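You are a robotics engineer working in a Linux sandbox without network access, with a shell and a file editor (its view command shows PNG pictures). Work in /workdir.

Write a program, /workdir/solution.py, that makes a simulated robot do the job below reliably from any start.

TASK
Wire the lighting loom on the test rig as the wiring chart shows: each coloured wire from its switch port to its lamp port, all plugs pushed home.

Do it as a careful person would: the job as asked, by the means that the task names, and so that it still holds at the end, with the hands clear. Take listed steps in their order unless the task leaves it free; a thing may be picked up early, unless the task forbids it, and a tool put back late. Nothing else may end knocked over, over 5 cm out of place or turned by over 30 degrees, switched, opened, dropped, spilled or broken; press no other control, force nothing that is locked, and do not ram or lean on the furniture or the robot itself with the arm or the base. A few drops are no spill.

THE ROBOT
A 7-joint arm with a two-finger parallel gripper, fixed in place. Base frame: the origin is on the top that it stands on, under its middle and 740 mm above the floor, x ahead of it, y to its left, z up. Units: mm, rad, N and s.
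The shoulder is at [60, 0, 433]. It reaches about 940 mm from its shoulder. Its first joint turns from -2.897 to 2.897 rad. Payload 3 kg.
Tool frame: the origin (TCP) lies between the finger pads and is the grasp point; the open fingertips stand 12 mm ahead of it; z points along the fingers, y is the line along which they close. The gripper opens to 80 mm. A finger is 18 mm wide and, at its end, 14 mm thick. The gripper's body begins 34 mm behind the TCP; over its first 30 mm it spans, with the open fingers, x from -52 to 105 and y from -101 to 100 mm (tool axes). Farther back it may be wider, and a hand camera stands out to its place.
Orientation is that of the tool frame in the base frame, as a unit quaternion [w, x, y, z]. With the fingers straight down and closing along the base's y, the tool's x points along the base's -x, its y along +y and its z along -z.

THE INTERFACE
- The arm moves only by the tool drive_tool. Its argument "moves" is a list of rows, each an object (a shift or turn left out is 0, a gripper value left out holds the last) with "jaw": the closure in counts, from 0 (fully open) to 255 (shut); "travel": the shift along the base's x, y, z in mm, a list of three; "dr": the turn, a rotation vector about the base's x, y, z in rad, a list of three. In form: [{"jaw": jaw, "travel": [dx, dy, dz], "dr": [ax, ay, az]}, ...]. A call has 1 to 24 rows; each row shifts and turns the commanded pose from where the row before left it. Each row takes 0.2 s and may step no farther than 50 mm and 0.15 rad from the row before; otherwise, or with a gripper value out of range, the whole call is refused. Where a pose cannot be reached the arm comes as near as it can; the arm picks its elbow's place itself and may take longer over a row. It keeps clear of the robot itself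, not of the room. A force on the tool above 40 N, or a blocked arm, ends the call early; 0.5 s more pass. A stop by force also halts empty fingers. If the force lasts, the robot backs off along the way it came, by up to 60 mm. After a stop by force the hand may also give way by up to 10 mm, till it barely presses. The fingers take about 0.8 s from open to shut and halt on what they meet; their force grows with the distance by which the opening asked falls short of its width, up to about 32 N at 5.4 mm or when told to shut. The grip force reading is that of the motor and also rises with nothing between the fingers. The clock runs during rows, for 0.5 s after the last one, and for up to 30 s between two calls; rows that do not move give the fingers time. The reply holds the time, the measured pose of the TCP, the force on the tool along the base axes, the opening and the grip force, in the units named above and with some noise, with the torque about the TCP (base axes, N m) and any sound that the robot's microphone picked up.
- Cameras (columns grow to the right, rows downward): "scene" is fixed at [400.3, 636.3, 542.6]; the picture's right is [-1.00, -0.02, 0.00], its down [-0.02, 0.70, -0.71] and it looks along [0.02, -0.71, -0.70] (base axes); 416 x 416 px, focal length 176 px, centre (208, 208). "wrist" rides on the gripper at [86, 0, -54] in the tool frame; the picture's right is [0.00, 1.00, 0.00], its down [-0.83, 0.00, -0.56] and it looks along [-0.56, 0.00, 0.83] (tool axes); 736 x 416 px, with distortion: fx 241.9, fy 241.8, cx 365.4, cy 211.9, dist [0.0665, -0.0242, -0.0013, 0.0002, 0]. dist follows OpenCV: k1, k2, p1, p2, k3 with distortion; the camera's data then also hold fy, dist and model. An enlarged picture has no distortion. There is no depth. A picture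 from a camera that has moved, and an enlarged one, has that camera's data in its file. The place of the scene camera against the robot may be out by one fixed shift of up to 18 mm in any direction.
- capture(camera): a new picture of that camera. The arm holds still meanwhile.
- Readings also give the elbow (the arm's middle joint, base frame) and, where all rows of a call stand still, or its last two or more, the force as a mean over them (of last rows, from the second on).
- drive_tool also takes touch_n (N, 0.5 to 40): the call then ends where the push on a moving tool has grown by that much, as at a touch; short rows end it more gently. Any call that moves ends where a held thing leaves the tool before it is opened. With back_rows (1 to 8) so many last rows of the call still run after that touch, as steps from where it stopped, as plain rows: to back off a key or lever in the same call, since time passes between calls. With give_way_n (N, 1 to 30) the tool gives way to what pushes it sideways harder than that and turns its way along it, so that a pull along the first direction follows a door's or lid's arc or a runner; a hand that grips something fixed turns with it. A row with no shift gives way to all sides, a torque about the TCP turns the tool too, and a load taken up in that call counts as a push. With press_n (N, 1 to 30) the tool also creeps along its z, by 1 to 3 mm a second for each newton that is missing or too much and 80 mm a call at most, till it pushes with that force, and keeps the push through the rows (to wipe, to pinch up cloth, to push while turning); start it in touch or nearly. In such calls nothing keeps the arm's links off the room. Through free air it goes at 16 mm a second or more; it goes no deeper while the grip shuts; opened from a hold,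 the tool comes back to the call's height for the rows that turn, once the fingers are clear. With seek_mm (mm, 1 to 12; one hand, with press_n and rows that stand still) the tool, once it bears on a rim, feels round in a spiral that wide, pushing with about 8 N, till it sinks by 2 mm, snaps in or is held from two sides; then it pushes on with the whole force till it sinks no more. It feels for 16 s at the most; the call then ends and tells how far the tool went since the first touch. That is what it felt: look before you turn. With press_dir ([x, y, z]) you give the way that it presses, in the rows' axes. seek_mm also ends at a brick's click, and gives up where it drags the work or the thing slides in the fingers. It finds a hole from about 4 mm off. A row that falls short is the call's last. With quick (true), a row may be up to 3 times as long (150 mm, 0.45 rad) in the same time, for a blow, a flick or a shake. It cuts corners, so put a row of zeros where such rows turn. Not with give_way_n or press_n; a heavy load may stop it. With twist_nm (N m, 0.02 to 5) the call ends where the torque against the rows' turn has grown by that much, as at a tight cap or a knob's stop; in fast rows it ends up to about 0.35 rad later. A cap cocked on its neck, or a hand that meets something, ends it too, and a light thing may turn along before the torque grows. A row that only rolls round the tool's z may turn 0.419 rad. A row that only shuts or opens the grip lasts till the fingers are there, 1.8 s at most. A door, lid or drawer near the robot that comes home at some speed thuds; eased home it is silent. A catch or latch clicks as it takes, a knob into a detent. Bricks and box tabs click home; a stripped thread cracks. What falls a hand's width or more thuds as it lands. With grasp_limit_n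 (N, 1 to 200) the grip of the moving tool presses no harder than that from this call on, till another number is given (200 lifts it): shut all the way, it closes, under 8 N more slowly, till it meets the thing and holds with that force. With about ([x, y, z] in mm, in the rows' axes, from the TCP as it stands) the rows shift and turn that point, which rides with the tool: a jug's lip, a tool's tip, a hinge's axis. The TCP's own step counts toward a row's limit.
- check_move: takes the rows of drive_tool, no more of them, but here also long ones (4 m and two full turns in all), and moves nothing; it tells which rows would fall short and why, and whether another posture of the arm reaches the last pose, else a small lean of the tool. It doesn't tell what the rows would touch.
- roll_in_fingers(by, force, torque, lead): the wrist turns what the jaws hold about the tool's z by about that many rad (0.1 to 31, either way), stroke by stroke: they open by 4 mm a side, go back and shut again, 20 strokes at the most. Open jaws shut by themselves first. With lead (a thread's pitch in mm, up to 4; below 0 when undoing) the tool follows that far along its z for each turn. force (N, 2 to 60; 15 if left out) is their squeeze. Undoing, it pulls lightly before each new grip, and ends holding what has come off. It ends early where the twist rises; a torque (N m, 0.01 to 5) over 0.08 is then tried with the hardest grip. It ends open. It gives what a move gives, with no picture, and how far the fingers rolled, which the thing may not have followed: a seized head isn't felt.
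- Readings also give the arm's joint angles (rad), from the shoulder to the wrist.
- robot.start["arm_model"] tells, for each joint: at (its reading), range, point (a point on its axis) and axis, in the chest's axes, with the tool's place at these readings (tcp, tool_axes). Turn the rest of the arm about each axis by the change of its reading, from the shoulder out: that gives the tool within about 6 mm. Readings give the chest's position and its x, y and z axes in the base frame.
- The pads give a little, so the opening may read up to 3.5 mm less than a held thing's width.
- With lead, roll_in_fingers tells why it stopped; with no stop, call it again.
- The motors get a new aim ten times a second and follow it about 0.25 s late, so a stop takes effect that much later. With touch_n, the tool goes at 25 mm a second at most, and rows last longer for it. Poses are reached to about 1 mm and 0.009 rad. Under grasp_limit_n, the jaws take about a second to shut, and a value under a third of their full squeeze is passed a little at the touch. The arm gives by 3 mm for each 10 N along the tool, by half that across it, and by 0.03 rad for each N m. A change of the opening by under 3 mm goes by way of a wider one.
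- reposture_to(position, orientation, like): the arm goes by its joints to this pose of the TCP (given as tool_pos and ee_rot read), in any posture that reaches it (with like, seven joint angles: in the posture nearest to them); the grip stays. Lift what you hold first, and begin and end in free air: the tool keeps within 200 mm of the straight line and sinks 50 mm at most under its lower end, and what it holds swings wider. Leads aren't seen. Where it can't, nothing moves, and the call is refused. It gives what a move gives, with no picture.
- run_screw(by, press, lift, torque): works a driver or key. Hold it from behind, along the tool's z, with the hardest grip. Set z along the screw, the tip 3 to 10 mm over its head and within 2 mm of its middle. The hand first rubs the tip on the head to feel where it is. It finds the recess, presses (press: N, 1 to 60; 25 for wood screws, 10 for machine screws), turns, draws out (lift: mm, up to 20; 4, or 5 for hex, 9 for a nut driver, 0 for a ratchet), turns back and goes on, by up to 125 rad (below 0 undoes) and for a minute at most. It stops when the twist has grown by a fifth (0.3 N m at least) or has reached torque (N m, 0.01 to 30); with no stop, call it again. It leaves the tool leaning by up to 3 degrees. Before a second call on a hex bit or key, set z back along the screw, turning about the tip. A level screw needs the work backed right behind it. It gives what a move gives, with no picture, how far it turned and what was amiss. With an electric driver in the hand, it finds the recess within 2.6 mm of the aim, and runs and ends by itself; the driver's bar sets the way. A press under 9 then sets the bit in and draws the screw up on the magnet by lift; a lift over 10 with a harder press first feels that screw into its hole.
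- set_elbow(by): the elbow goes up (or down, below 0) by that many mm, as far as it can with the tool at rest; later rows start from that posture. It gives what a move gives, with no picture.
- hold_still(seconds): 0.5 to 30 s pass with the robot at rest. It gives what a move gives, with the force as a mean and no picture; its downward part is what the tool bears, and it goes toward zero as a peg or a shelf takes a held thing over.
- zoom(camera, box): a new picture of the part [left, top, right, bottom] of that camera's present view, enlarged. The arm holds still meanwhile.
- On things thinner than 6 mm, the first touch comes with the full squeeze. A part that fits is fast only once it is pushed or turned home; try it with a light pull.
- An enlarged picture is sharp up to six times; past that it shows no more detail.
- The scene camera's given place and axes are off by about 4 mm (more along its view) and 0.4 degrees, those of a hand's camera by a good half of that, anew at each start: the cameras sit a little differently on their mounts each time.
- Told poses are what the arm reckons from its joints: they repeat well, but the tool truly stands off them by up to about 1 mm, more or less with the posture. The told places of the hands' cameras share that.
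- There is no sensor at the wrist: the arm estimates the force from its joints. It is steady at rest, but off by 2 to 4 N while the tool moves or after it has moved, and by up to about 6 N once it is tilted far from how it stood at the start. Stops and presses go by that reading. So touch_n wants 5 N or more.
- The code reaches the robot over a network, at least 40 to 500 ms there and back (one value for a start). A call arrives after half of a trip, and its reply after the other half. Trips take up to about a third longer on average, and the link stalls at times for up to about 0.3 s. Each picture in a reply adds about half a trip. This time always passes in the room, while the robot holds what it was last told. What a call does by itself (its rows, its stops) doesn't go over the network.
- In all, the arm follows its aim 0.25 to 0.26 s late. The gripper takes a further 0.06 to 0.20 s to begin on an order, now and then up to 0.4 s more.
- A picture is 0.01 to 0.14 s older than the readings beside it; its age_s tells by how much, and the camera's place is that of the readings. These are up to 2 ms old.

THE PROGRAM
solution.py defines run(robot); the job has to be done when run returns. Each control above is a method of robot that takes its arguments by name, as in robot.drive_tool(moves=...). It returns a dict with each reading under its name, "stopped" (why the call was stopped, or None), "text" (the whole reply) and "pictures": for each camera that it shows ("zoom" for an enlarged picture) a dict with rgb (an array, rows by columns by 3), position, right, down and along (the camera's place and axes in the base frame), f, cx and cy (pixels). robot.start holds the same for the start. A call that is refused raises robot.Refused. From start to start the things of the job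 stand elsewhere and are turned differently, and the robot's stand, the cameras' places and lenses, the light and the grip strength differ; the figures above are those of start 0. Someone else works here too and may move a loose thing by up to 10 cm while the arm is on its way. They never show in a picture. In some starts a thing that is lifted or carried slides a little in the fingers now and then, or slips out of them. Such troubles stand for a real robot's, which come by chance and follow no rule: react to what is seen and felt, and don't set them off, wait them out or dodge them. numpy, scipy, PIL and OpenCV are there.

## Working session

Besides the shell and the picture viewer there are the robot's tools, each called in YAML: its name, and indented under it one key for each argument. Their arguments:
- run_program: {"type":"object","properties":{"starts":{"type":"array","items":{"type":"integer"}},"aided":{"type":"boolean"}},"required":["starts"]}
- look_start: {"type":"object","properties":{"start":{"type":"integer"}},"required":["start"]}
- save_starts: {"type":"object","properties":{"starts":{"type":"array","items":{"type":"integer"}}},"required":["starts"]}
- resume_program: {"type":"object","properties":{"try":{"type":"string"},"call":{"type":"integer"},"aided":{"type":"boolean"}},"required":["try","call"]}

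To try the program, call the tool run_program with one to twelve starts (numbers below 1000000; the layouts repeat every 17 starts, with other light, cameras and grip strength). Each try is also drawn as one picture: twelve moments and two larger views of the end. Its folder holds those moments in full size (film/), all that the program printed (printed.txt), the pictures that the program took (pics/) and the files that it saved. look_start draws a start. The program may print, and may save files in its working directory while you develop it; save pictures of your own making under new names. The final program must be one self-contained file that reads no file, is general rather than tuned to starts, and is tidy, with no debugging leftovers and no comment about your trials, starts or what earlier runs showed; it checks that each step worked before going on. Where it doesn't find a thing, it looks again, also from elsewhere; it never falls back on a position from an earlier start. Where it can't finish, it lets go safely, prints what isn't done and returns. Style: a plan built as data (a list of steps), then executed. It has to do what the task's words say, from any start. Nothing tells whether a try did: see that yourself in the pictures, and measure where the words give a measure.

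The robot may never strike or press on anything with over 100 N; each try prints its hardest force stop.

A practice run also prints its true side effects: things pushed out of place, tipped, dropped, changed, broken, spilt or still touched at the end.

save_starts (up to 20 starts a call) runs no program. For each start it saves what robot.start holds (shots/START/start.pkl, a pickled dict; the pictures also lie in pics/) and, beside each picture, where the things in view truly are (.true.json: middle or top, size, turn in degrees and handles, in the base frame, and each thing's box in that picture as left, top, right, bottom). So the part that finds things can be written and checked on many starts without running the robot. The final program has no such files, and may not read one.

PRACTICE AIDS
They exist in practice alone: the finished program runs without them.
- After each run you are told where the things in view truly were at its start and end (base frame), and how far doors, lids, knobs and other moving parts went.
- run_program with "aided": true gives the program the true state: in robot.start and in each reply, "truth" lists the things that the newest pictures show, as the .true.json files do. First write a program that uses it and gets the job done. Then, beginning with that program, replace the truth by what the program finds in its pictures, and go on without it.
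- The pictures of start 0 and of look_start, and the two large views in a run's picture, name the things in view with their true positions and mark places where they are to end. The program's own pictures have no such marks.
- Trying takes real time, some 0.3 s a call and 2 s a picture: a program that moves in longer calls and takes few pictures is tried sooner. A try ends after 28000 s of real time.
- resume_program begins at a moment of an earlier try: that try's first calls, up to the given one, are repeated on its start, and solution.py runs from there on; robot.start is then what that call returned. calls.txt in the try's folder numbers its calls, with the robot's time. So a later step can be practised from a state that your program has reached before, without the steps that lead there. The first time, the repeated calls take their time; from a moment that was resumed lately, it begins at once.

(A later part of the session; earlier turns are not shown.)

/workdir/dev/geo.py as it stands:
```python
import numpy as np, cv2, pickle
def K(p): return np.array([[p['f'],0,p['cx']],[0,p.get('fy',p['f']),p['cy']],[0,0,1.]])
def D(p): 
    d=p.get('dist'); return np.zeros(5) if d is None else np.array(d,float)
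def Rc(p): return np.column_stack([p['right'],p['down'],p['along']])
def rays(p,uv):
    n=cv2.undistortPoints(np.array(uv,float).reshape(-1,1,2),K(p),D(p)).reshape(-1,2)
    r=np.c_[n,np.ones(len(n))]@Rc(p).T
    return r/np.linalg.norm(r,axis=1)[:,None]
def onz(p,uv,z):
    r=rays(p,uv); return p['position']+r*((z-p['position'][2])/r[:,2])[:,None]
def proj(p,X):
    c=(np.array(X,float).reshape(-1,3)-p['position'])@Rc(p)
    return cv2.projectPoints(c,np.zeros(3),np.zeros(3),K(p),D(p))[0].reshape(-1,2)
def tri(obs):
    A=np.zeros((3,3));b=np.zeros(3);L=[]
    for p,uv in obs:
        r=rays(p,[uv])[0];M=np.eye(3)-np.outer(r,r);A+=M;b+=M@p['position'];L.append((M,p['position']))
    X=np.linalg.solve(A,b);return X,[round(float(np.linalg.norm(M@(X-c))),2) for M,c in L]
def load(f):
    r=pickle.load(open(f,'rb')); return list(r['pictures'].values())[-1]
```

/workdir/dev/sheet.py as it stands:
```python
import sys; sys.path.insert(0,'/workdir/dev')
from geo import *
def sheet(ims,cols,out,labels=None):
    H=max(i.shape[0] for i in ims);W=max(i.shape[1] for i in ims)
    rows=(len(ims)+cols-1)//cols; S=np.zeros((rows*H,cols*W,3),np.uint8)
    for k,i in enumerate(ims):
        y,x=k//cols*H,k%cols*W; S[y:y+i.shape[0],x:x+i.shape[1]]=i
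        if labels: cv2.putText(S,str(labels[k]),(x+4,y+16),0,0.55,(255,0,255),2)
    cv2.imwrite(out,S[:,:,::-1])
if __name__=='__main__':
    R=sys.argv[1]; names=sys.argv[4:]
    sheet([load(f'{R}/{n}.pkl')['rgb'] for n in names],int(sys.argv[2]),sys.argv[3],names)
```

View /workdir/pics/a.png

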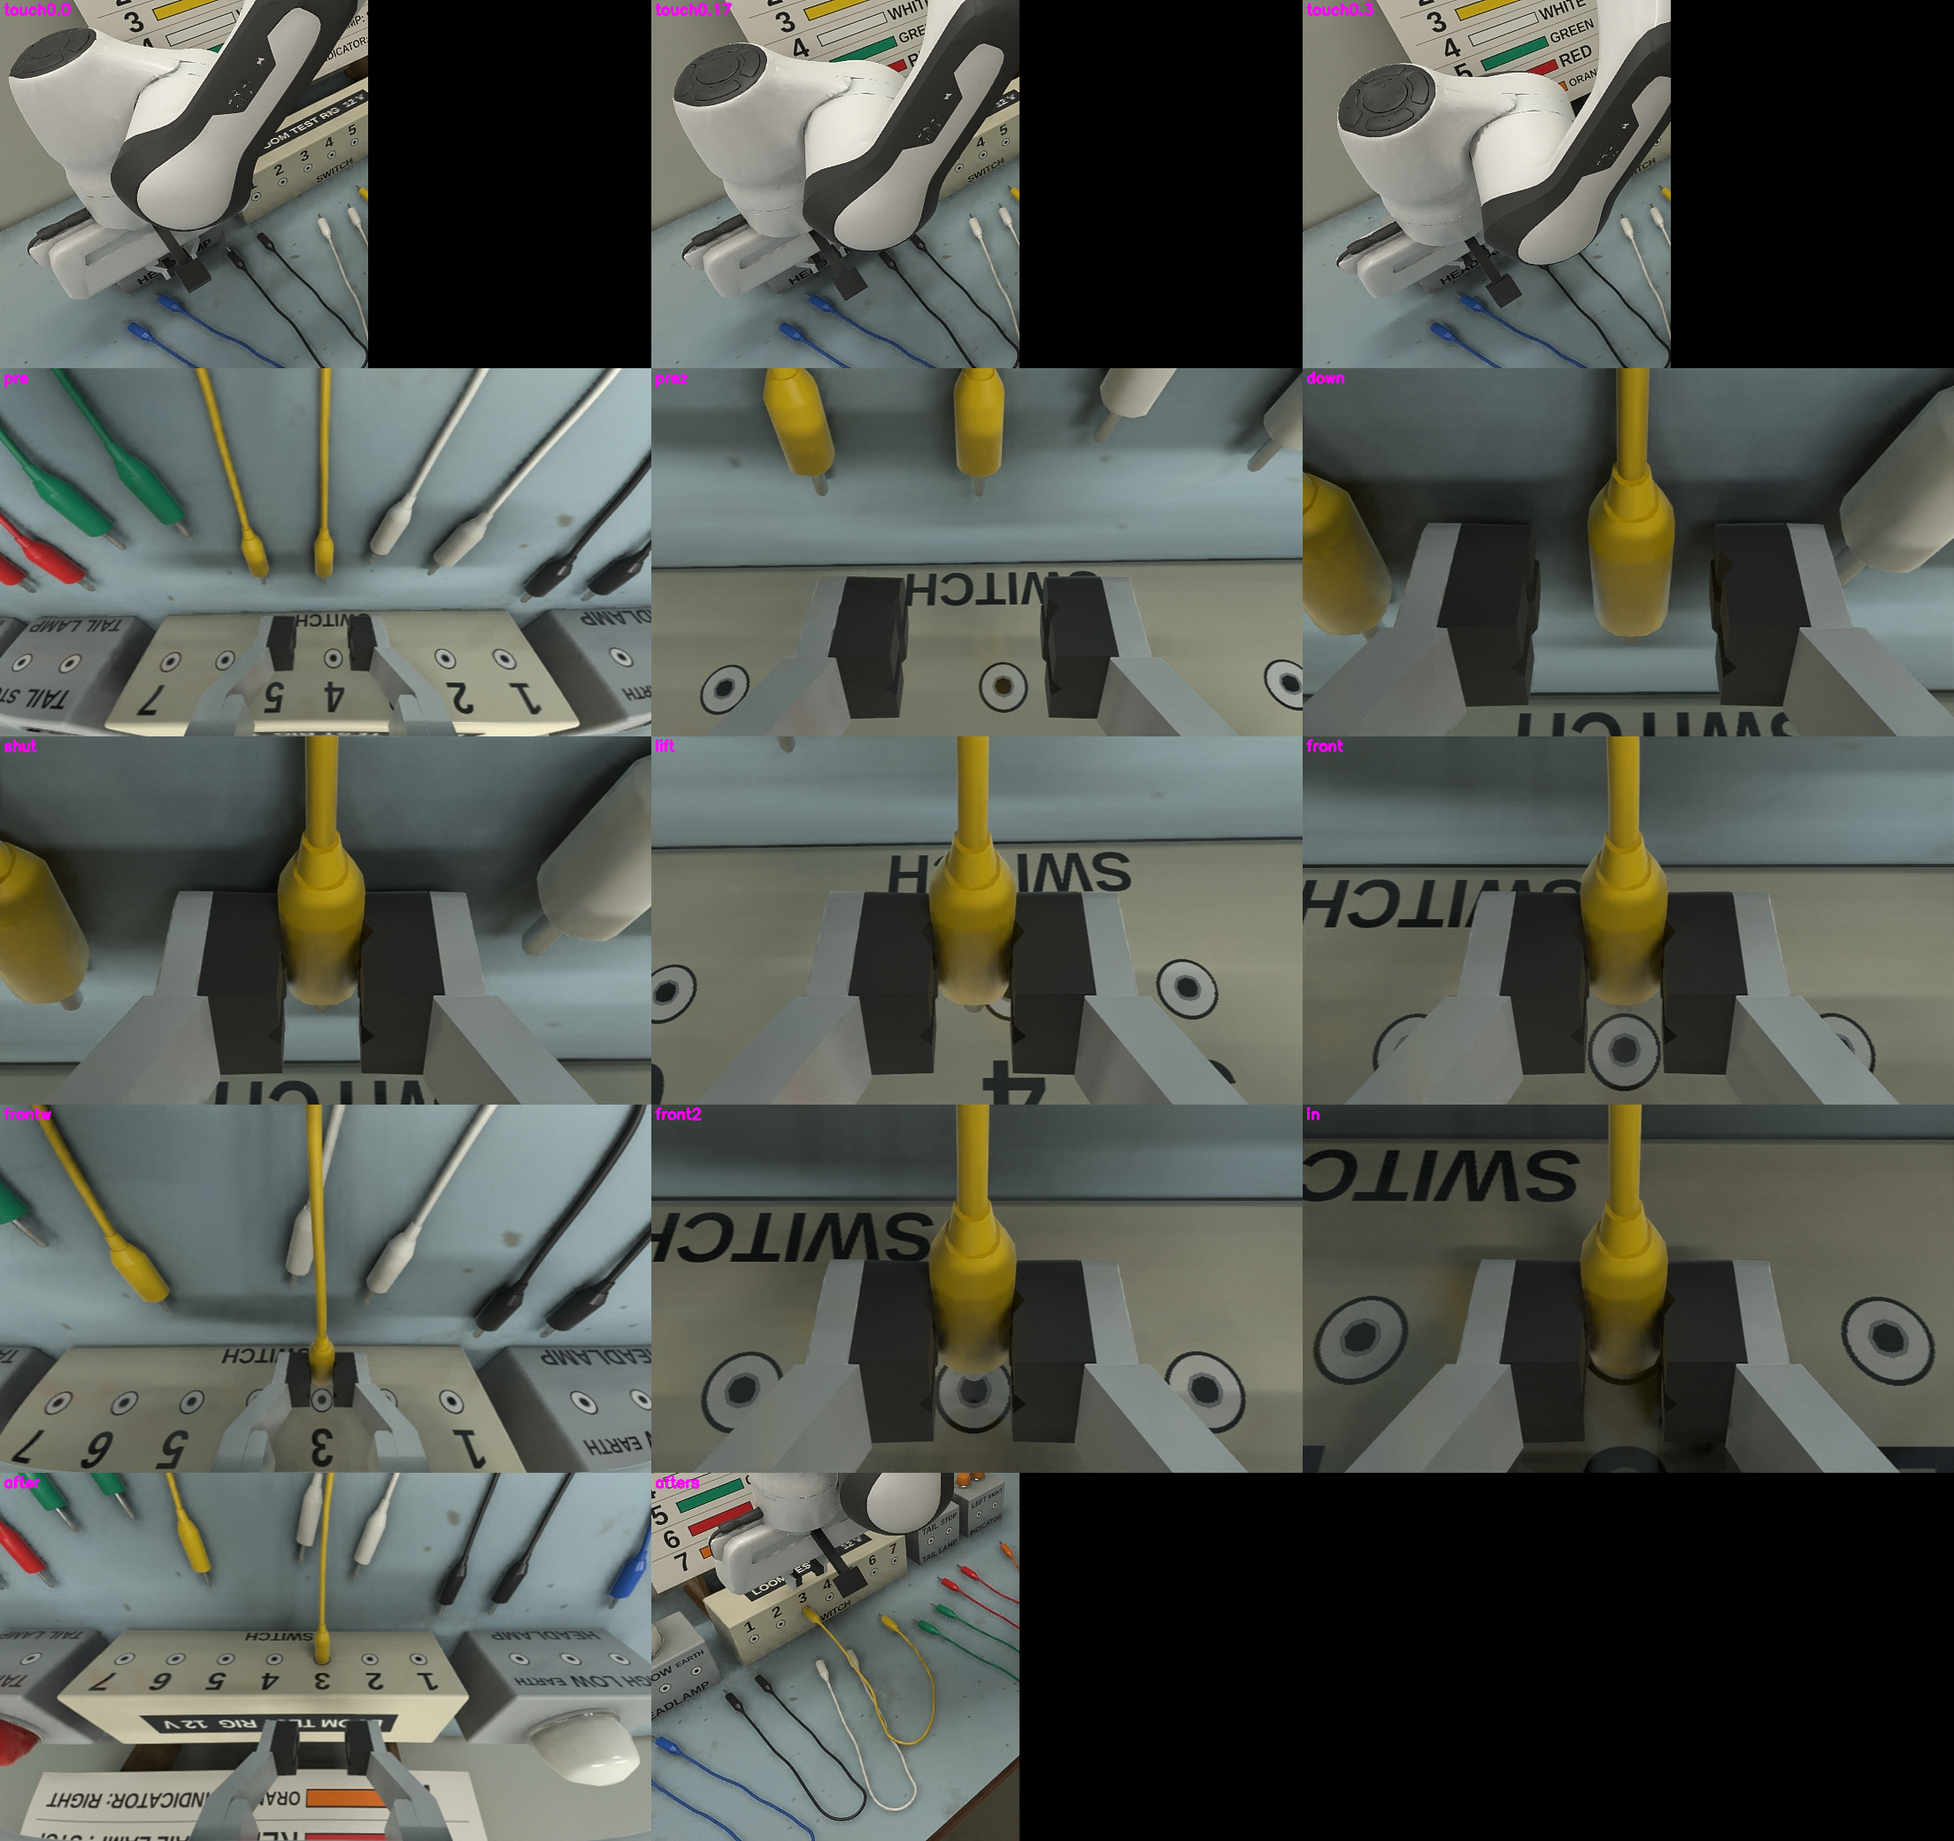

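```bash
cd /workdir; pip list 2>/dev/null | head -30; cat > dev/m2.py <<'EOF'
import sys; sys.path.insert(0,'dev')
from geo import *
from sheet import sheet
np.set_printoptions(precision=1,suppress=True)
R='runs/003_start0/'
P={n:load(R+n+'.pkl') for n in ['over0','over1','near0','near1','near2','nearz0','nearz1','nearz2','chart']}
h=np.radians(-44.8); d=np.array([np.cos(h),np.sin(h),0]); l=np.array([-d[1],d[0],0]); c=np.array([602.2,71.2,0]); up=np.array([0,0,1.])
def ortho(p,o,ax,ay,w,hh,s):
    g=np.stack(np.meshgrid(np.arange(w),np.arange(hh)),-1).reshape(-1,2)/s
    uv=proj(p,o+g[:,:1]*ax+g[:,1:]*ay).reshape(hh,w,2).astype(np.float32)
    im=cv2.remap(p['rgb'],uv[...,0],uv[...,1],cv2.INTER_CUBIC)
    for k in range(0,w,int(20*s)): cv2.line(im,(k,0),(k,12 if k%(100*s) else 30),(255,0,255))
    for k in range(0,hh,int(20*s)): cv2.line(im,(0,k),(12,k),(255,0,255))
    return im
ims=[ortho(P[n],c+400*l+140*up,-l,-up,2000,370,2.5) for n in ['near1','near2','over0']]
ims.append(ortho(P['over0'],c+400*l+80*up+100*d,-l,-d,2000,370,2.5))
sheet(ims,1,'pics/a.png')
S={i:pickle.load(open(f'shots/{i}/start.pkl','rb'))['pictures'] for i in range(17)}
sheet([cv2.resize(S[i]['scene']['rgb'][y:y+130,x:x+130],None,fx=4,fy=4,interpolation=cv2.INTER_CUBIC) for i,x,y in [(3,160,100),(7,100,60),(11,100,40),(13,120,80),(14,270,90),(16,210,90)]],3,'pics/b.png')
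EOF
python3 dev/m2.py
```

```text
(no output)
```

View /workdir/pics/a.png

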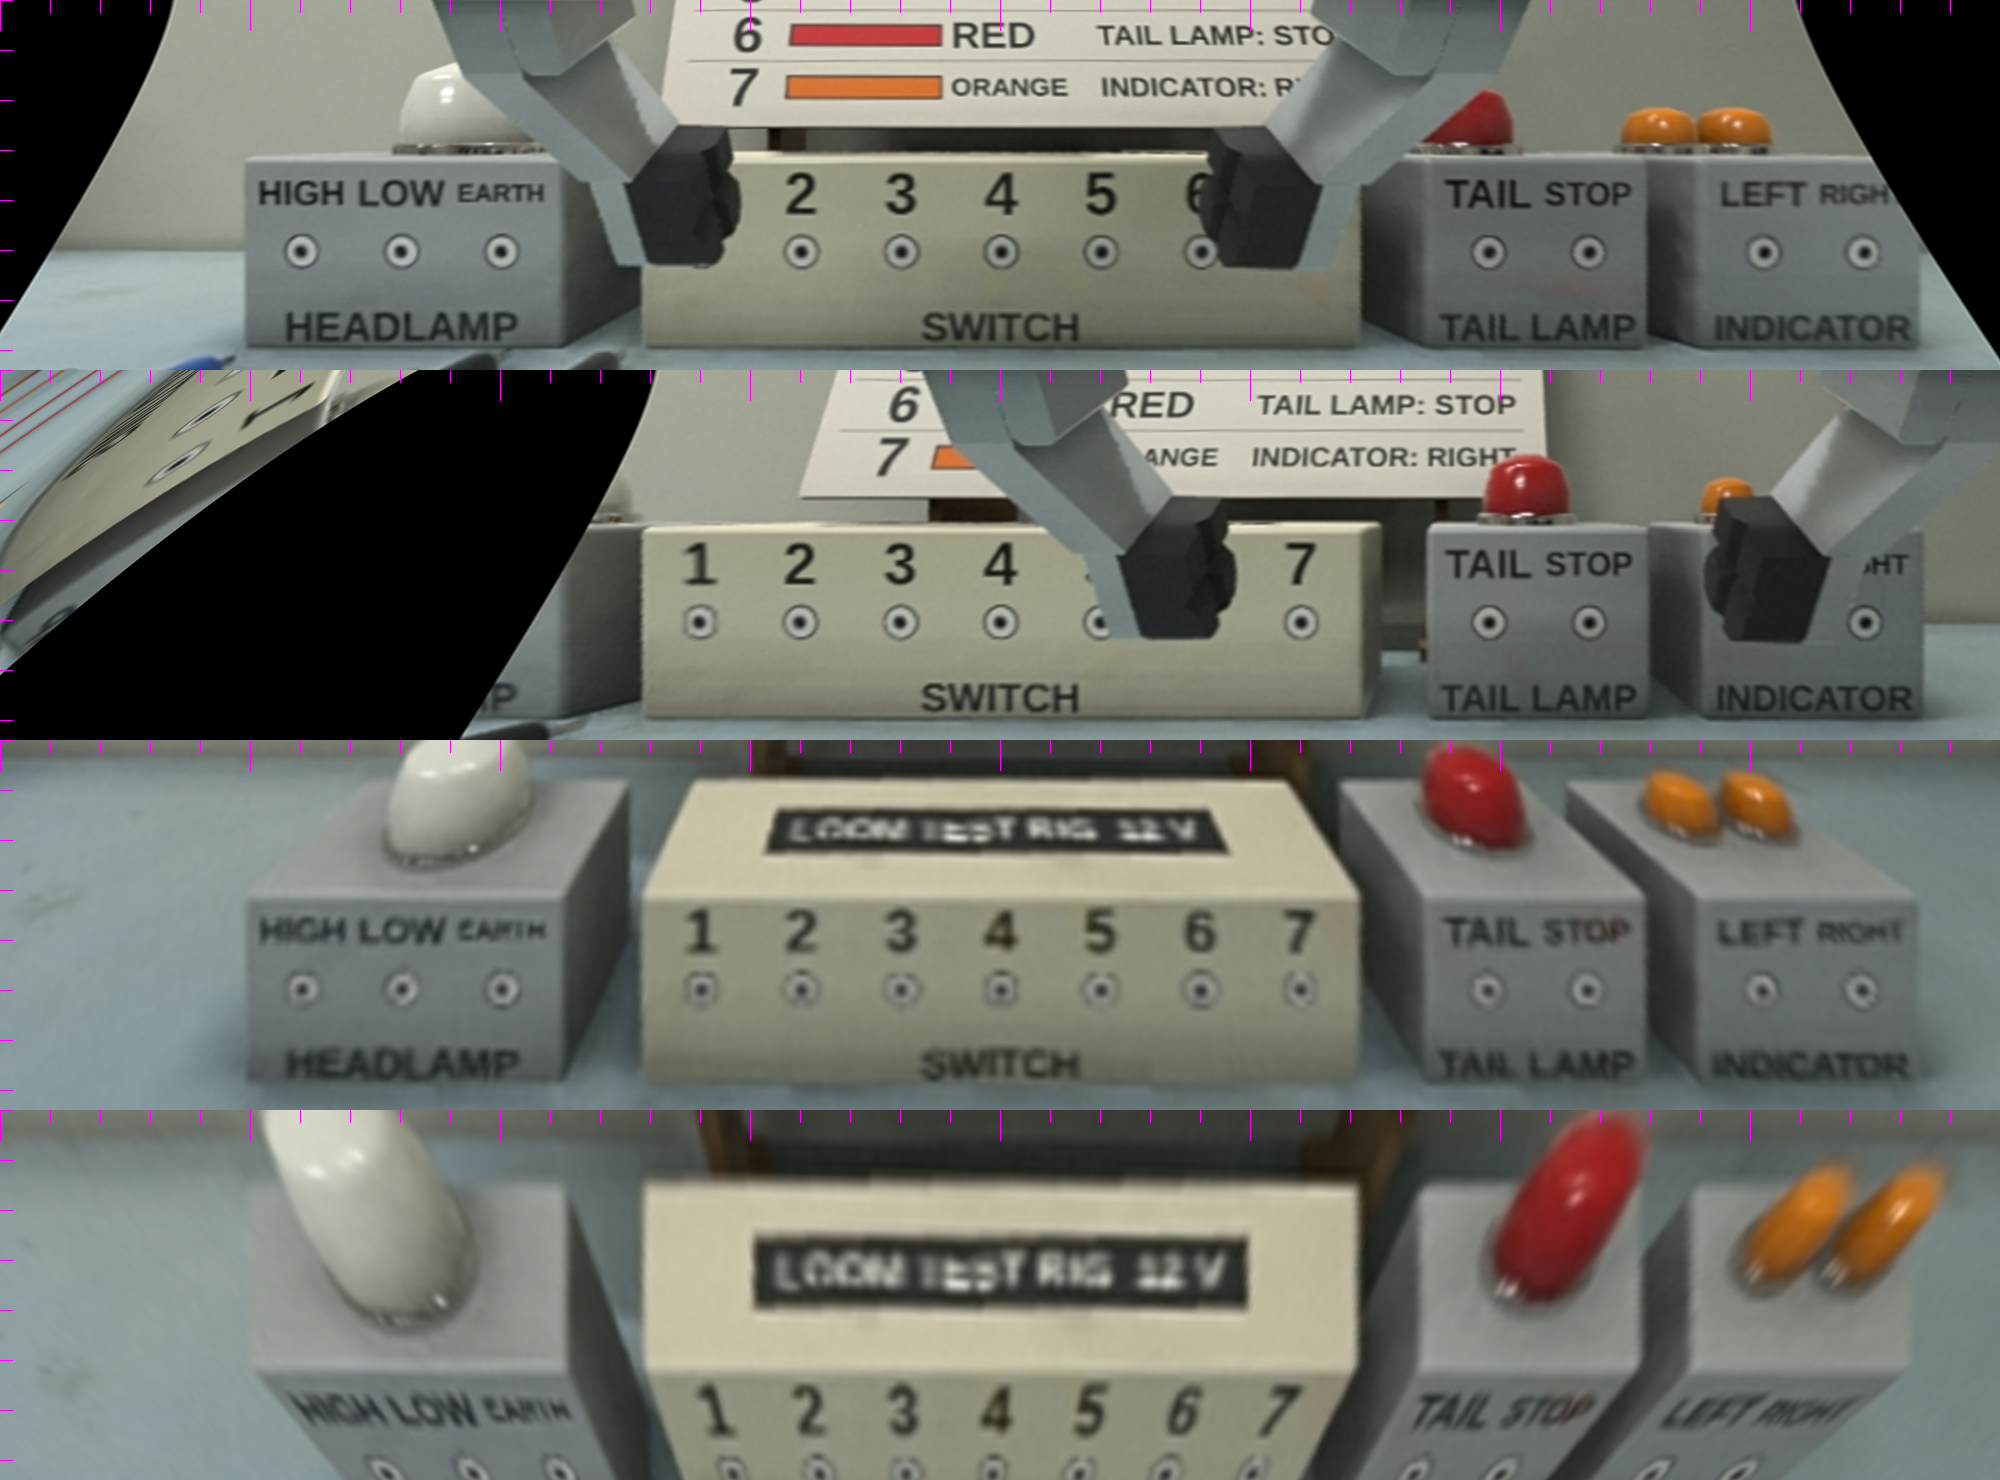

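View /workdir/pics/b.png

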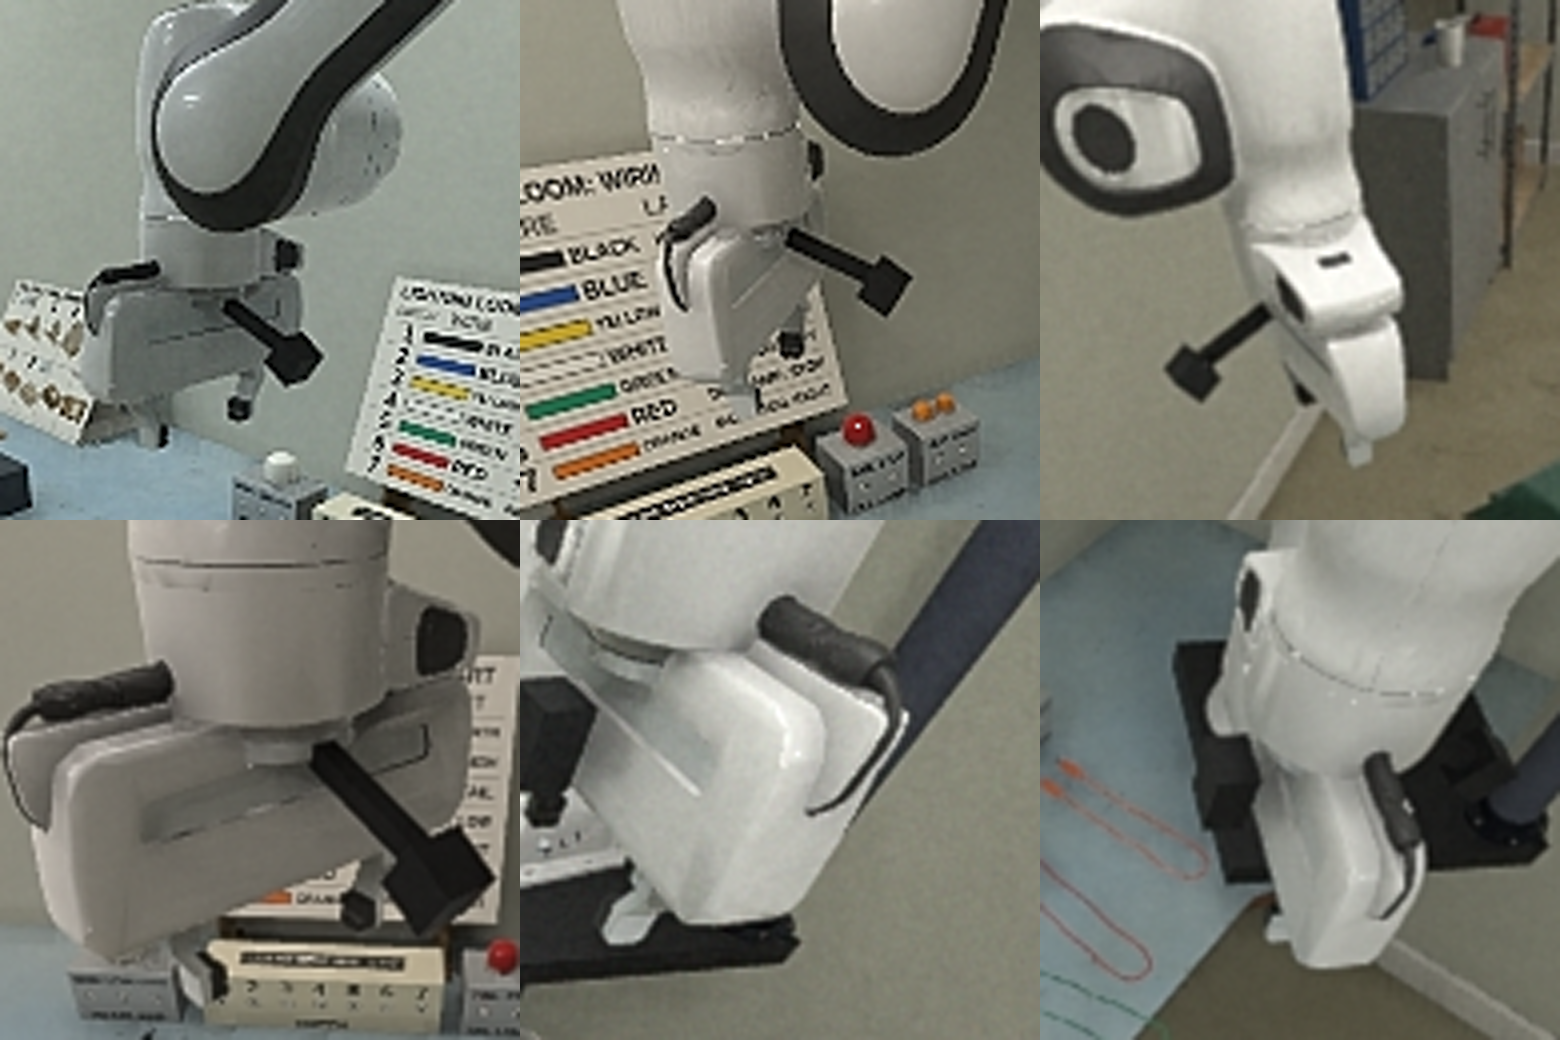

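```bash
mkdir -p /workdir/src; cd /workdir; cat > src/a_base.py <<'EOF'
"""Wires the lighting loom on the test rig as its chart shows.

Most of the work is done in the rig's frame: the origin lies on the bench under switch port 4,
x points into the rig, y to the left of someone who faces it, z up.
"""
from collections import namedtuple

import cv2
import numpy as np
from scipy import ndimage
from scipy.optimize import least_squares, linear_sum_assignment
from scipy.spatial import cKDTree
from scipy.spatial.transform import Rotation

UP = np.array([0.0, 0.0, 1.0])

# The rig: where each port lies along its front, in mm.
PORTS = {
    "HEADLAMP: HIGH": 280, "HEADLAMP: LOW": 240, "HEADLAMP: EARTH": 200,
    **{f"SWITCH {n}": 160 - 40 * n for n in range(1, 8)},
    "TAIL LAMP: TAIL": -195, "TAIL LAMP: STOP": -235,
    "INDICATOR: LEFT": -305, "INDICATOR: RIGHT": -345,
}
PORT_Z = 40.0
RIG_TOP = 80.0


class Trouble(Exception):
    """A step did not have the effect that it should have had."""


# ---------------------------------------------------------------- geometry

def wrap(angle):
    return (angle + np.pi) % (2 * np.pi) - np.pi


def turn(rotvec):
    return Rotation.from_rotvec(rotvec).as_matrix()


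def ahead(heading):
    return np.array([np.cos(heading), np.sin(heading), 0.0])


def aside(heading):
    return np.array([-np.sin(heading), np.cos(heading), 0.0])


def tool_axes(heading, lean):
    """Fingers down and leaning toward the heading, with the camera behind them."""
    z = ahead(heading) * np.sin(lean) - UP * np.cos(lean)
    y = aside(heading)
    return np.column_stack([np.cross(y, z), y, z])


def lattice(*ranges):
    return np.stack(np.meshgrid(*ranges, indexing="ij"), -1).astype(float)


class Frame:
    """A place and axes; local coordinates go out by to_world and come in by to_local."""

    def __init__(self, origin, axes):
        self.origin, self.axes = np.array(origin, float), np.array(axes, float)

    @classmethod
    def level(cls, x, y, heading):
        return cls([x, y, 0.0], turn(UP * heading))

    @classmethod
    def of_tool(cls, reply):
        return cls(reply["tool_pos"], Rotation.from_quat(np.roll(reply["ee_rot"], -1)).as_matrix())

    def to_world(self, points):
        return np.asarray(points, float) @ self.axes.T + self.origin

    def to_local(self, points):
        return (np.asarray(points, float) - self.origin) @ self.axes

    def carry(self, inner):
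        return Frame(self.to_world(inner.origin), self.axes @ inner.axes)

    def relate(self, other):
        return Frame(self.to_local(other.origin), self.axes.T @ other.axes)


# ---------------------------------------------------------------- pictures

def sample(image, pixels, outside=0.0):
    """The image's values at an array of (column, row) places."""
    flat = np.asarray(pixels, np.float32).reshape(-1, 2)
    padded = np.pad(flat, ((0, -len(flat) % 1024), (0, 0))).reshape(-1, 1024, 2)
    values = cv2.remap(image, padded, None, cv2.INTER_LINEAR, borderValue=(outside,) * 4)
    return values.reshape((-1,) + image.shape[2:])[:len(flat)].reshape(np.shape(pixels)[:-1] + image.shape[2:])


class View:
    """One picture with its camera."""

    def __init__(self, picture):
        self.rgb = np.asarray(picture["rgb"], np.float32)
        axes = np.column_stack([picture["right"], picture["down"], picture["along"]])
        self.camera = Frame(picture["position"], Rotation.from_matrix(axes).as_matrix())
        self.focal = np.array([picture["f"], picture.get("fy") or picture["f"]], float)
        self.centre = np.array([picture["cx"], picture["cy"]], float) - 0.5
        self.dist = picture.get("dist")
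        self.tool = None
        self.opening = None

    def project(self, points):
        local = self.camera.to_local(points)
        depth = np.maximum(local[..., 2], 1e-3)
        x, y = local[..., 0] / depth, local[..., 1] / depth
        r2 = x * x + y * y
        if self.dist is not None:
            k1, k2, p1, p2, k3 = self.dist
            r = np.minimum(r2, 3.3)
            gain = 1 + r * (k1 + r * (k2 + r * k3))
            x, y = (x * gain + 2 * p1 * x * y + p2 * (r + 2 * x * x),
                    y * gain + 2 * p2 * x * y + p1 * (r + 2 * y * y))
        pixels = np.stack([x, y], -1) * self.focal + self.centre
        return np.where((r2 < 4.0)[..., None], pixels, -1000.0)

    def inside(self, pixels, margin=1):
        size = np.array(self.rgb.shape[1::-1])
        return np.all((pixels >= margin) & (pixels <= size - 1 - margin), -1)

    def on_level(self, pixel, z):
        """Where the ray through a pixel reaches the height z."""
        flat = (np.asarray(pixel, float) - self.centre) / self.focal
        if self.dist is not None:
            flat = cv2.undistortPoints(flat.reshape(1, 1, 2), np.eye(3), np.asarray(self.dist, float)).ravel()
        ray = self.camera.axes @ [*flat, 1.0]
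        return self.camera.origin + ray * (z - self.camera.origin[2]) / min(ray[2], -1e-3)

    def behind_fingers(self, points):
        """Which points the fingers or the gripper's body hide from the hand's camera."""
        if self.tool is None:
            return np.zeros(np.shape(points)[:-1], bool)
        eye = self.tool.to_local(self.camera.origin)
        ray = self.tool.to_local(points) - eye
        hidden = np.zeros(ray.shape[:-1], bool)
        for x in (11.0, 0.0, -11.0):
            share = (x - eye[0]) / np.minimum(ray[..., 0], -1e-3)
            y = np.abs(eye[1] + share * ray[..., 1]) - self.opening / 2
            z = eye[2] + share * ray[..., 2]
            finger = (z < 13.5) & (y > -1.5) & (y < 17 + np.clip(-z, 0, 30) * 0.5)
            hidden |= (share < 1) & (finger | (z < -31))
        return hidden

    def shows(self, points):
        return self.inside(self.project(points)) & ~self.behind_fingers(points)


def tones(rgb):
    """Log brightness, redness and yellowness: shade changes only the first."""
    r, g, b = np.moveaxis(np.log(np.asarray(rgb, np.float32) + 6.0), -1, 0)
    return np.stack([(r + g + b) / 3, r - g, (r + g) / 2 - b], -1)

EOF
cat > src/b_rig.py <<'EOF'

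# ---------------------------------------------------------------- finding the rig

RED_LAMP = np.array([35.0, -215.0, 98.0])


def rig_swatches():
    """Points on the rig and the bench, with their rough tones and their weights."""
    grey, cream, bench = (140, 142, 140), (205, 200, 165), (135, 160, 170)
    patches = [
        ((10, 60), np.arange(-130, 131, 20), RIG_TOP, cream, 1.5),
        ((25, 45), (-130, -112, 112, 130), RIG_TOP, cream, 1.5),
        ((27, 43), np.arange(-90, 91, 20), RIG_TOP, (75, 75, 72), 1.0),
        ((10, 35), (186, 294, -178, -252, -360), RIG_TOP, grey, 1.0),
        ((28, 42), (233, 247), 102, (200, 200, 190), 2.0),
        ((30, 40), (-220, -210), 98, (165, 35, 40), 1.0),
        ((33, 37), (-308, -342), 91, (200, 120, 35), 1.0),
        ((-60, -120), np.arange(-340, 301, 40), 0, bench, 0.7),
    ]
    points, colours, weights = [], [], []
    for xs, ys, z, colour, weight in patches:
        patch = lattice(xs, ys, [z]).reshape(-1, 3)
        points.append(patch)
        colours += [colour] * len(patch)
        weights += [weight] * len(patch)
    return np.vstack(points), tones(colours), np.array(weights)


def rig_likeness(view, shades, poses):
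    """How well the picture matches the rig at each (x, y, heading): about 1 at best."""
    points, wanted, weights = rig_swatches()
    cos, sin = np.cos(poses[:, 2:]), np.sin(poses[:, 2:])
    world = np.stack([poses[:, :1] + cos * points[:, 0] - sin * points[:, 1],
                      poses[:, 1:2] + sin * points[:, 0] + cos * points[:, 1],
                      0 * cos + points[:, 2]], -1)
    weight = (weights * view.shows(world))[..., None]
    total = weight.sum(1, keepdims=True) + 1e-6
    seen = sample(shades, view.project(world))
    seen = seen - (seen * weight).sum(1, keepdims=True) / total
    model = wanted - (wanted * weight).sum(1, keepdims=True) / total
    spread = np.sqrt((weight * seen ** 2).sum((1, 2)) * (weight * model ** 2).sum((1, 2))) + 1e-6
    return (weight * seen * model).sum((1, 2)) / spread * np.sqrt(total.ravel() / weights.sum())


def spot_rig(view):
    """The best guess (likeness, frame) at the rig in one picture, searched from each red spot."""
    shades = tones(view.rgb)
    red = ((shades[..., 1] > 0.6) & (view.rgb[..., 0] > 50)).astype(np.uint8)
    red = cv2.morphologyEx(red, cv2.MORPH_OPEN, np.ones((3, 3), np.uint8))
    headings = np.arange(0, 2 * np.pi, 0.03)
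    offsets = np.array([(turn(UP * h) @ RED_LAMP)[:2] for h in headings])
    nudges = lattice(*[np.arange(-3, 4)] * 3).reshape(-1, 3) * [1, 1, 0.003]
    best = (0.0, None)
    for spot in cv2.connectedComponentsWithStats(red)[3][1:]:
        lamp = view.on_level(spot, RED_LAMP[2])[:2]
        if np.linalg.norm(lamp) > 1100:
            continue
        poses = np.column_stack([lamp - offsets, headings])
        for step in (6, 3, 1):
            poses = poses[rig_likeness(view, shades, poses).argmax()] + nudges * step
        likeness = rig_likeness(view, shades, poses)
        if likeness.max() > best[0]:
            best = (likeness.max(), Frame.level(*poses[likeness.argmax()]))
    return best

EOF
cat > dev/lib.py <<'EOF'
import glob,pickle,sys,json,os,time
for _f in sorted(glob.glob('/workdir/src/[a-y]_*.py')):
    exec(compile(open(_f).read(),_f,'exec'))
sys.path.insert(0,'/workdir/dev')
from sheet import sheet
np.set_printoptions(precision=2,suppress=True,linewidth=200)
EOF
cat > dev/t1.py <<'EOF'
from lib import *
for i in range(17):
    d=pickle.load(open(f'shots/{i}/start.pkl','rb')); out=[]
    t=time.time()
    for c in ['scene','wrist']:
        v=View(d['pictures'][c])
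        if c=='wrist': v.tool=Frame.of_tool(d); v.opening=80
        s,f=spot_rig(v)
        out.append(f'{c} {s:.2f} '+(f'{f.origin[:2].round()} {np.degrees(np.arctan2(f.axes[1,0],f.axes[0,0])):.1f}' if f else ''))
    print(i,out,round(time.time()-t,1))
EOF
python3 dev/t1.py
```

```text
0 ['scene 0.85 [583.  93.] -43.7', 'wrist 0.79 [601.  77.] -42.0'] 0.3
1 ['scene 0.87 [558. 257.] -44.1', 'wrist 0.95 [567. 247.] -44.2'] 0.2
2 ['scene 0.87 [554. 274.] -44.6', 'wrist 0.92 [564. 242.] -44.2'] 0.3
3 ['scene 0.87 [ 512. -298.] -91.0', 'wrist 0.48 [ 845. -492.] -102.7'] 0.2
4 ['scene 0.84 [545. 192.] -44.1', 'wrist 0.95 [569. 172.] -44.4'] 0.3
5 ['scene 0.84 [ 558. -141.] -89.8', 'wrist 0.57 [ 702. -190.] -14.5'] 0.3
6 ['scene 0.91 [593. 149.] -44.9', 'wrist 0.95 [605. 140.] -45.3'] 0.2
7 ['scene 0.87 [588.  97.] -44.2', 'wrist 0.94 [598.  64.] -44.6'] 0.7
8 ['scene 0.91 [626. 119.] -45.8', 'wrist 0.92 [647. 111.] -46.1'] 0.4
9 ['scene 0.89 [590. 147.] -44.6', 'wrist 0.95 [602. 143.] -44.6'] 0.3
10 ['scene 0.88 [588.  81.] -45.4', 'wrist 0.87 [598.  67.] -44.1'] 0.3
11 ['scene 0.96 [ 218. -523.] -134.7', 'wrist 0.46 [326.  68.] -20.2'] 0.1
12 ['scene 0.91 [ 570. -208.] -90.5', 'wrist 0.92 [ 574. -225.] -90.0'] 0.2
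13 ['scene 0.76 [595.  96.] -46.0', 'wrist 0.83 [604.  79.] -46.0'] 0.2
14 ['scene 0.89 [594. 159.] -43.9', 'wrist 0.78 [606. 142.] -46.8'] 0.3
15 ['scene 0.89 [594.  84.] -43.4', 'wrist 0.93 [604.  73.] -44.6'] 0.2
16 ['scene 0.92 [579. 191.] -45.8', 'wrist 0.82 [572. 179.] -47.2'] 0.4
```

```bash
cd /workdir; cat > dev/kin.py <<'EOF'
from lib import *
d0=pickle.load(open('/workdir/shots/0/start.pkl','rb')); M=d0['arm_model']
AT=np.array(M['at']);RG=np.array(M['range']);PT=np.array(M['point'])+[0,0,433];AX=np.array(M['axis']);TCP=np.array(M['tcp'])+[0,0,433];TA=np.array(M['tool_axes']).T
def rod(a,t):
    K=np.array([[0,-a[2],a[1]],[a[2],0,-a[0]],[-a[1],a[0],0]]);return np.eye(3)+np.sin(t)*K+(1-np.cos(t))*K@K
def fk(q):
    R=np.eye(3);t=np.zeros(3);P=[];A=[]
    for i in range(7):
        P.append(R@PT[i]+t);A.append(R@AX[i])
        Ri=rod(AX[i]/np.linalg.norm(AX[i]),q[i]-AT[i]); t=t+R@(PT[i]-Ri@PT[i]); R=R@Ri
    return R@TCP+t,R@TA,np.array(P),np.array(A)
def ik(p,R,q0=None):
    az=np.arctan2(p[1],p[0]-60)
    if q0 is None: q0=np.array([az,0.4,0,2.5,0,0.2,np.clip(wrap(az-np.arctan2(-R[1,0],-R[0,0])+.78)-.78,-3.6,2)])
    def f(q):
        x,Q,_,_=fk(q); return np.r_[x-p,200*Rotation.from_matrix(Q@R.T).as_rotvec(),0.3*(q-q0)]
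    def J(q):
        x,Q,P,A=fk(q); return np.vstack([np.cross(A,x-P).T,200*A.T,0.3*np.eye(7)])
    r=least_squares(f,np.clip(q0,RG[:,0]+.01,RG[:,1]-.01),J,bounds=(RG[:,0],RG[:,1]),max_nfev=150)
    return r.x,np.linalg.norm(r.fun[:6])
RIGS={0:(602,71,-45),1:(567,247,-44.5),2:(564,242,-44.5),3:(512,-315,-90),4:(569,172,-44.5),5:(560,-160,-90),6:(605,140,-45),7:(598,64,-45),8:(647,111,-45),9:(602,143,-45),10:(598,67,-45),11:(218,-523,-135),12:(574,-225,-90),13:(604,79,-45),14:(606,142,-45),15:(604,73,-45),16:(572,179,-45)}
RIGS={k:Frame.level(x,y,np.radians(h)) for k,(x,y,h) in RIGS.items()}
if __name__=='__main__':
    for i in range(17):
        m=pickle.load(open(f'/workdir/shots/{i}/start.pkl','rb')); print(i,m['chest position'],m['arm_model']['point'][0],RIGS[i].to_local([60,0,0]))
    for i in [0,4,5,3,1]:
        F=RIGS[i]
        for name,p,h,lean,roll in [('over',(-200,-45,330),0,.6,0),('RIGHT',(-20,-345,48),0,0,0),('RIGHT',(-20,-345,48),0,.2,0),('RIGHT',(-50,-345,48),0,.2,0),('RIGHT',(-50,-345,48),0,.2,-.3),('RIGHT',(-50,-345,48),0,.35,-.3),('pick',(-80,-340,14),0,0,0),('pick',(-80,-340,14),0,.2,0),('pick',(-80,-340,64),0,.2,0),('pick',(-80,-340,64),0,0,0),('pick',(-130,-340,14),0,0,0)]:
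            q,e=ik(F.to_world(p),F.axes@turn([roll,0,0])@tool_axes(h,lean)); print(i,name,p,lean,roll,q,round(e,1),'elbow',F.to_local(fk(q)[2][3]).round())
EOF
python3 dev/kin.py
```

```text
0 [0.1, 0.1, 433.1] [60.0, 0.0, 0.0] [-333.05 -433.46    0.  ]
1 [0.1, 0.0, 432.8] [60.0, 0.0, 0.0] [-188.49 -531.53    0.  ]
2 [-0.0, 0.1, 433.1] [60.0, 0.0, 0.0] [-189.86 -525.86    0.  ]
3 [-0.1, -0.0, 433.1] [60.0, 0.0, 0.0] [-315. -452.    0.]
4 [-0.0, 0.0, 433.0] [60.0, 0.0, 0.0] [-242.49 -479.44    0.  ]
5 [-0.1, 0.2, 432.9] [60.0, 0.0, 0.0] [-160. -500.    0.]
6 [-0.1, -0.1, 433.1] [60.0, 0.0, 0.0] [-286.38 -484.37    0.  ]
7 [0.0, -0.0, 433.0] [60.0, 0.0, 0.0] [-335.17 -425.68    0.  ]
8 [0.1, -0.1, 433.0] [60.0, 0.0, 0.0] [-336.58 -493.56    0.  ]
9 [-0.0, 0.3, 432.9] [60.0, 0.0, 0.0] [-282.14 -484.37    0.  ]
10 [0.1, 0.0, 433.3] [60.0, 0.0, 0.0] [-333.05 -427.8     0.  ]
11 [0.1, -0.0, 433.0] [60.0, 0.0, 0.0] [-258.09 -481.54    0.  ]
12 [0.2, -0.1, 433.0] [60.0, 0.0, 0.0] [-225. -514.    0.]
13 [0.2, 0.1, 432.9] [60.0, 0.0, 0.0] [-328.8  -440.53    0.  ]
14 [-0.0, 0.0, 432.8] [60.0, 0.0, 0.0] [-285.67 -486.49    0.  ]
15 [0.1, -0.0, 432.9] [60.0, 0.0, 0.0] [-333.05 -436.28    0.  ]
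16 [0.0, 0.0, 433.0] [60.0, 0.0, 0.0] [-235.47 -488.61    0.  ]
0 over (-200, -45, 330) 0.6 0 [ 0.32 -0.27  0.31  2.69 -0.78  0.77  2.  ] 0.0 elbow [-359. -430.  759.]
0 RIGHT (-20, -345, 48) 0 0 [-0.51  0.6  -0.    2.78 -0.   -0.23  0.28] 0.0 elbow [ -96. -367.  648.]
0 RIGHT (-20, -345, 48) 0.2 0 [-0.41  0.7  -0.03  2.82  0.09 -0.57  0.27] 0.0 elbow [ -83. -338.  621.]
0 RIGHT (-50, -345, 48) 0.2 0 [-0.28  0.69 -0.13  2.88  0.   -0.58  0.41] 8.0 elbow [ -96. -315.  623.]
0 RIGHT (-50, -345, 48) 0.2 -0.3 [ 0.23  0.74 -0.26  2.83  0.5  -0.37  0.31] 0.0 elbow [-171. -215.  613.]
0 RIGHT (-50, -345, 48) 0.35 -0.3 [ 0.3   0.84 -0.28  2.85  0.47 -0.58  0.44] 0.0 elbow [-179. -188.  584.]
0 pick (-80, -340, 14) 0 0 [-0.43  0.77 -0.    2.83 -0.   -0.46  0.35] 0.0 elbow [ -70. -337.  601.]
0 pick (-80, -340, 14) 0.2 0 [-0.18  0.81 -0.14  2.84  0.   -0.58  0.52] 22.4 elbow [ -91. -281.  591.]
0 pick (-80, -340, 64) 0.2 0 [-0.17  0.63 -0.16  2.97  0.   -0.58  0.49] 11.5 elbow [-119. -299.  640.]
0 pick (-80, -340, 64) 0 0 [ 0.37  0.6  -0.42  2.69  1.99  0.25 -1.2 ] 0.0 elbow [-206. -226.  651.]
0 pick (-130, -340, 14) 0 0 [ 0.71  0.87 -0.51  2.69  2.28  0.51 -1.2 ] 0.0 elbow [-272. -149.  582.]
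4 over (-200, -45, 330) 0.6 0 [ 0.05 -0.19  0.83  2.54 -0.62  0.88  2.08] 0.0 elbow [-290. -441.  754.]
4 RIGHT (-20, -345, 48) 0 0 [ 0.66  0.69 -0.47  2.68  2.08  0.34 -1.04] 0.0 elbow [-172. -229.  631.]
4 RIGHT (-20, -345, 48) 0.2 0 [ 0.14  0.7  -0.21  2.95  0.   -0.58  0.76] 14.3 elbow [ -66. -280.  622.]
4 RIGHT (-50, -345, 48) 0.2 0 [ 0.27  0.71 -0.24  2.99  0.   -0.58  0.87] 20.4 elbow [ -93. -259.  621.]
4 RIGHT (-50, -345, 48) 0.2 -0.3 [ 0.58  0.71 -0.22  2.93  0.51 -0.33  0.68] 0.0 elbow [-167. -222.  619.]
4 RIGHT (-50, -345, 48) 0.35 -0.3 [ 0.64  0.81 -0.14  2.91  0.71 -0.49  0.64] 0.0 elbow [-188. -199.  591.]
4 pick (-80, -340, 14) 0 0 [ 1.03  0.88 -0.51  2.71  2.31  0.53 -0.92] 0.0 elbow [-270. -189.  580.]
4 pick (-80, -340, 14) 0.2 0 [ 0.44  0.85 -0.23  2.93  0.   -0.58  1.07] 30.9 elbow [-125. -214.  582.]
4 pick (-80, -340, 64) 0.2 0 [ 0.57  0.71 -0.42  3.04 -0.18 -0.58  1.18] 22.0 elbow [-152. -230.  624.]
4 pick (-80, -340, 64) 0 0 [ 1.    0.64 -0.55  2.81  2.19  0.4  -0.91] 0.0 elbow [-251. -230.  644.]
4 pick (-130, -340, 14) 0 0 [ 1.31  0.9  -0.5   2.78  2.42  0.6  -0.75] 0.0 elbow [-353. -205.  573.]
5 over (-200, -45, 330) 0.6 0 [-1.2  -0.25  1.46  2.42 -0.41  0.94  2.08] 0.0 elbow [-255. -449.  741.]
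5 RIGHT (-20, -345, 48) 0 0 [ 0.37  0.73 -0.55  2.79  2.25  0.46 -0.79] 0.0 elbow [-215. -239.  622.]
5 RIGHT (-20, -345, 48) 0.2 0 [-0.17  0.73 -0.28  3.03  0.   -0.58  1.2 ] 21.4 elbow [ -92. -238.  616.]
5 RIGHT (-50, -345, 48) 0.2 0 [ 0.    0.77 -0.28  3.04  0.   -0.58  1.37] 24.1 elbow [-138. -224.  605.]
5 RIGHT (-50, -345, 48) 0.2 -0.3 [ 0.08  0.68 -0.17  2.99  0.44 -0.26  1.06] 0.0 elbow [-167. -238.  628.]
5 RIGHT (-50, -345, 48) 0.35 -0.3 [ 0.31  0.76 -0.19  2.98  0.62 -0.3   1.1 ] 0.0 elbow [-230. -232.  606.]
5 pick (-80, -340, 14) 0 0 [ 0.73  0.9  -0.5   2.78  2.42  0.6  -0.54] 0.0 elbow [-326. -256.  572.]
5 pick (-80, -340, 14) 0.2 0 [ 0.19  0.89 -0.26  2.98  0.   -0.58  1.6 ] 27.8 elbow [-197. -206.  569.]
5 pick (-80, -340, 64) 0.2 0 [ 0.53  0.85 -0.7   3.04 -0.61 -0.58  2.08] 25.8 elbow [-254. -233.  595.]
5 pick (-80, -340, 64) 0 0 [ 0.74  0.67 -0.58  2.89  2.31  0.47 -0.53] 0.0 elbow [-296. -285.  638.]
5 pick (-130, -340, 14) 0 0 [ 1.05  0.91 -0.48  2.81  2.48  0.63 -0.26] 0.0 elbow [-397. -321.  569.]
3 over (-200, -45, 330) 0.6 0 [-0.37 -0.21  0.26  2.63 -0.79  0.82  2.04] 0.0 elbow [-331. -434.  759.]
3 RIGHT (-20, -345, 48) 0 0 [-1.22  0.6  -0.    2.81 -0.   -0.26  0.35] 0.0 elbow [ -83. -368.  647.]
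3 RIGHT (-20, -345, 48) 0.2 0 [-1.01  0.71 -0.14  2.85  0.   -0.58  0.47] 2.0 elbow [ -83. -319.  621.]
3 RIGHT (-50, -345, 48) 0.2 0 [-0.93  0.7  -0.16  2.9   0.   -0.58  0.53] 9.9 elbow [ -95. -304.  623.]
3 RIGHT (-50, -345, 48) 0.2 -0.3 [-0.45  0.73 -0.27  2.84  0.5  -0.34  0.41] 0.0 elbow [-177. -219.  615.]
3 RIGHT (-50, -345, 48) 0.35 -0.3 [-0.49  0.82 -0.15  2.84  0.67 -0.57  0.34] 0.0 elbow [-169. -205.  588.]
3 pick (-80, -340, 14) 0 0 [-1.13  0.79 -0.    2.85 -0.   -0.49  0.44] 0.0 elbow [ -61. -331.  598.]
3 pick (-80, -340, 14) 0.2 0 [-0.82  0.82 -0.17  2.86  0.   -0.58  0.65] 23.5 elbow [ -97. -266.  590.]
3 pick (-80, -340, 64) 0.2 0 [-0.8   0.63 -0.2   2.99  0.   -0.58  0.62] 12.6 elbow [-122. -288.  640.]
3 pick (-80, -340, 64) 0 0 [-0.27  0.61 -0.45  2.71  2.03  0.28 -1.12] 0.0 elbow [-216. -229.  650.]
3 pick (-130, -340, 14) 0 0 [ 0.06  0.87 -0.51  2.71  2.3   0.53 -1.09] 0.0 elbow [-293. -161.  581.]
1 over (-200, -45, 330) 0.6 0 [ 2.36  0.19 -1.39  2.34 -0.5   0.94  2.08] 0.0 elbow [-264. -450.  740.]
1 RIGHT (-20, -345, 48) 0 0 [ 0.99  0.69 -0.49  2.7   2.11  0.36 -0.76] 0.0 elbow [-202. -271.  629.]
1 RIGHT (-20, -345, 48) 0.2 0 [ 0.55  0.73 -0.27  2.96  0.   -0.58  1.13] 8.4 elbow [-101. -276.  616.]
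1 RIGHT (-50, -345, 48) 0.2 0 [ 0.7   0.73 -0.29  2.99  0.   -0.58  1.26] 10.9 elbow [-139. -265.  615.]
1 RIGHT (-50, -345, 48) 0.2 -0.3 [ 0.92  0.66 -0.31  2.92  0.35 -0.15  1.06] 0.0 elbow [-196. -274.  634.]
1 RIGHT (-50, -345, 48) 0.35 -0.3 [ 1.15  0.75 -0.34  2.91  0.52 -0.2   1.08] 0.0 elbow [-256. -266.  610.]
1 pick (-80, -340, 14) 0 0 [ 1.36  0.87 -0.51  2.7   2.29  0.52 -0.58] 0.0 elbow [-308. -266.  581.]
1 pick (-80, -340, 14) 0.2 0 [ 0.84  0.87 -0.26  2.92  0.   -0.58  1.45] 17.0 elbow [-181. -238.  576.]
1 pick (-80, -340, 64) 0.2 0 [ 1.03  0.74 -0.51  3.04 -0.25 -0.58  1.64] 8.1 elbow [-213. -264.  618.]
1 pick (-80, -340, 64) 0 0 [ 1.32  0.64 -0.54  2.8   2.17  0.38 -0.56] 0.0 elbow [-275. -298.  645.]
1 pick (-130, -340, 14) 0 0 [ 1.63  0.89 -0.51  2.74  2.35  0.56 -0.37] 0.0 elbow [-378. -308.  577.]
```

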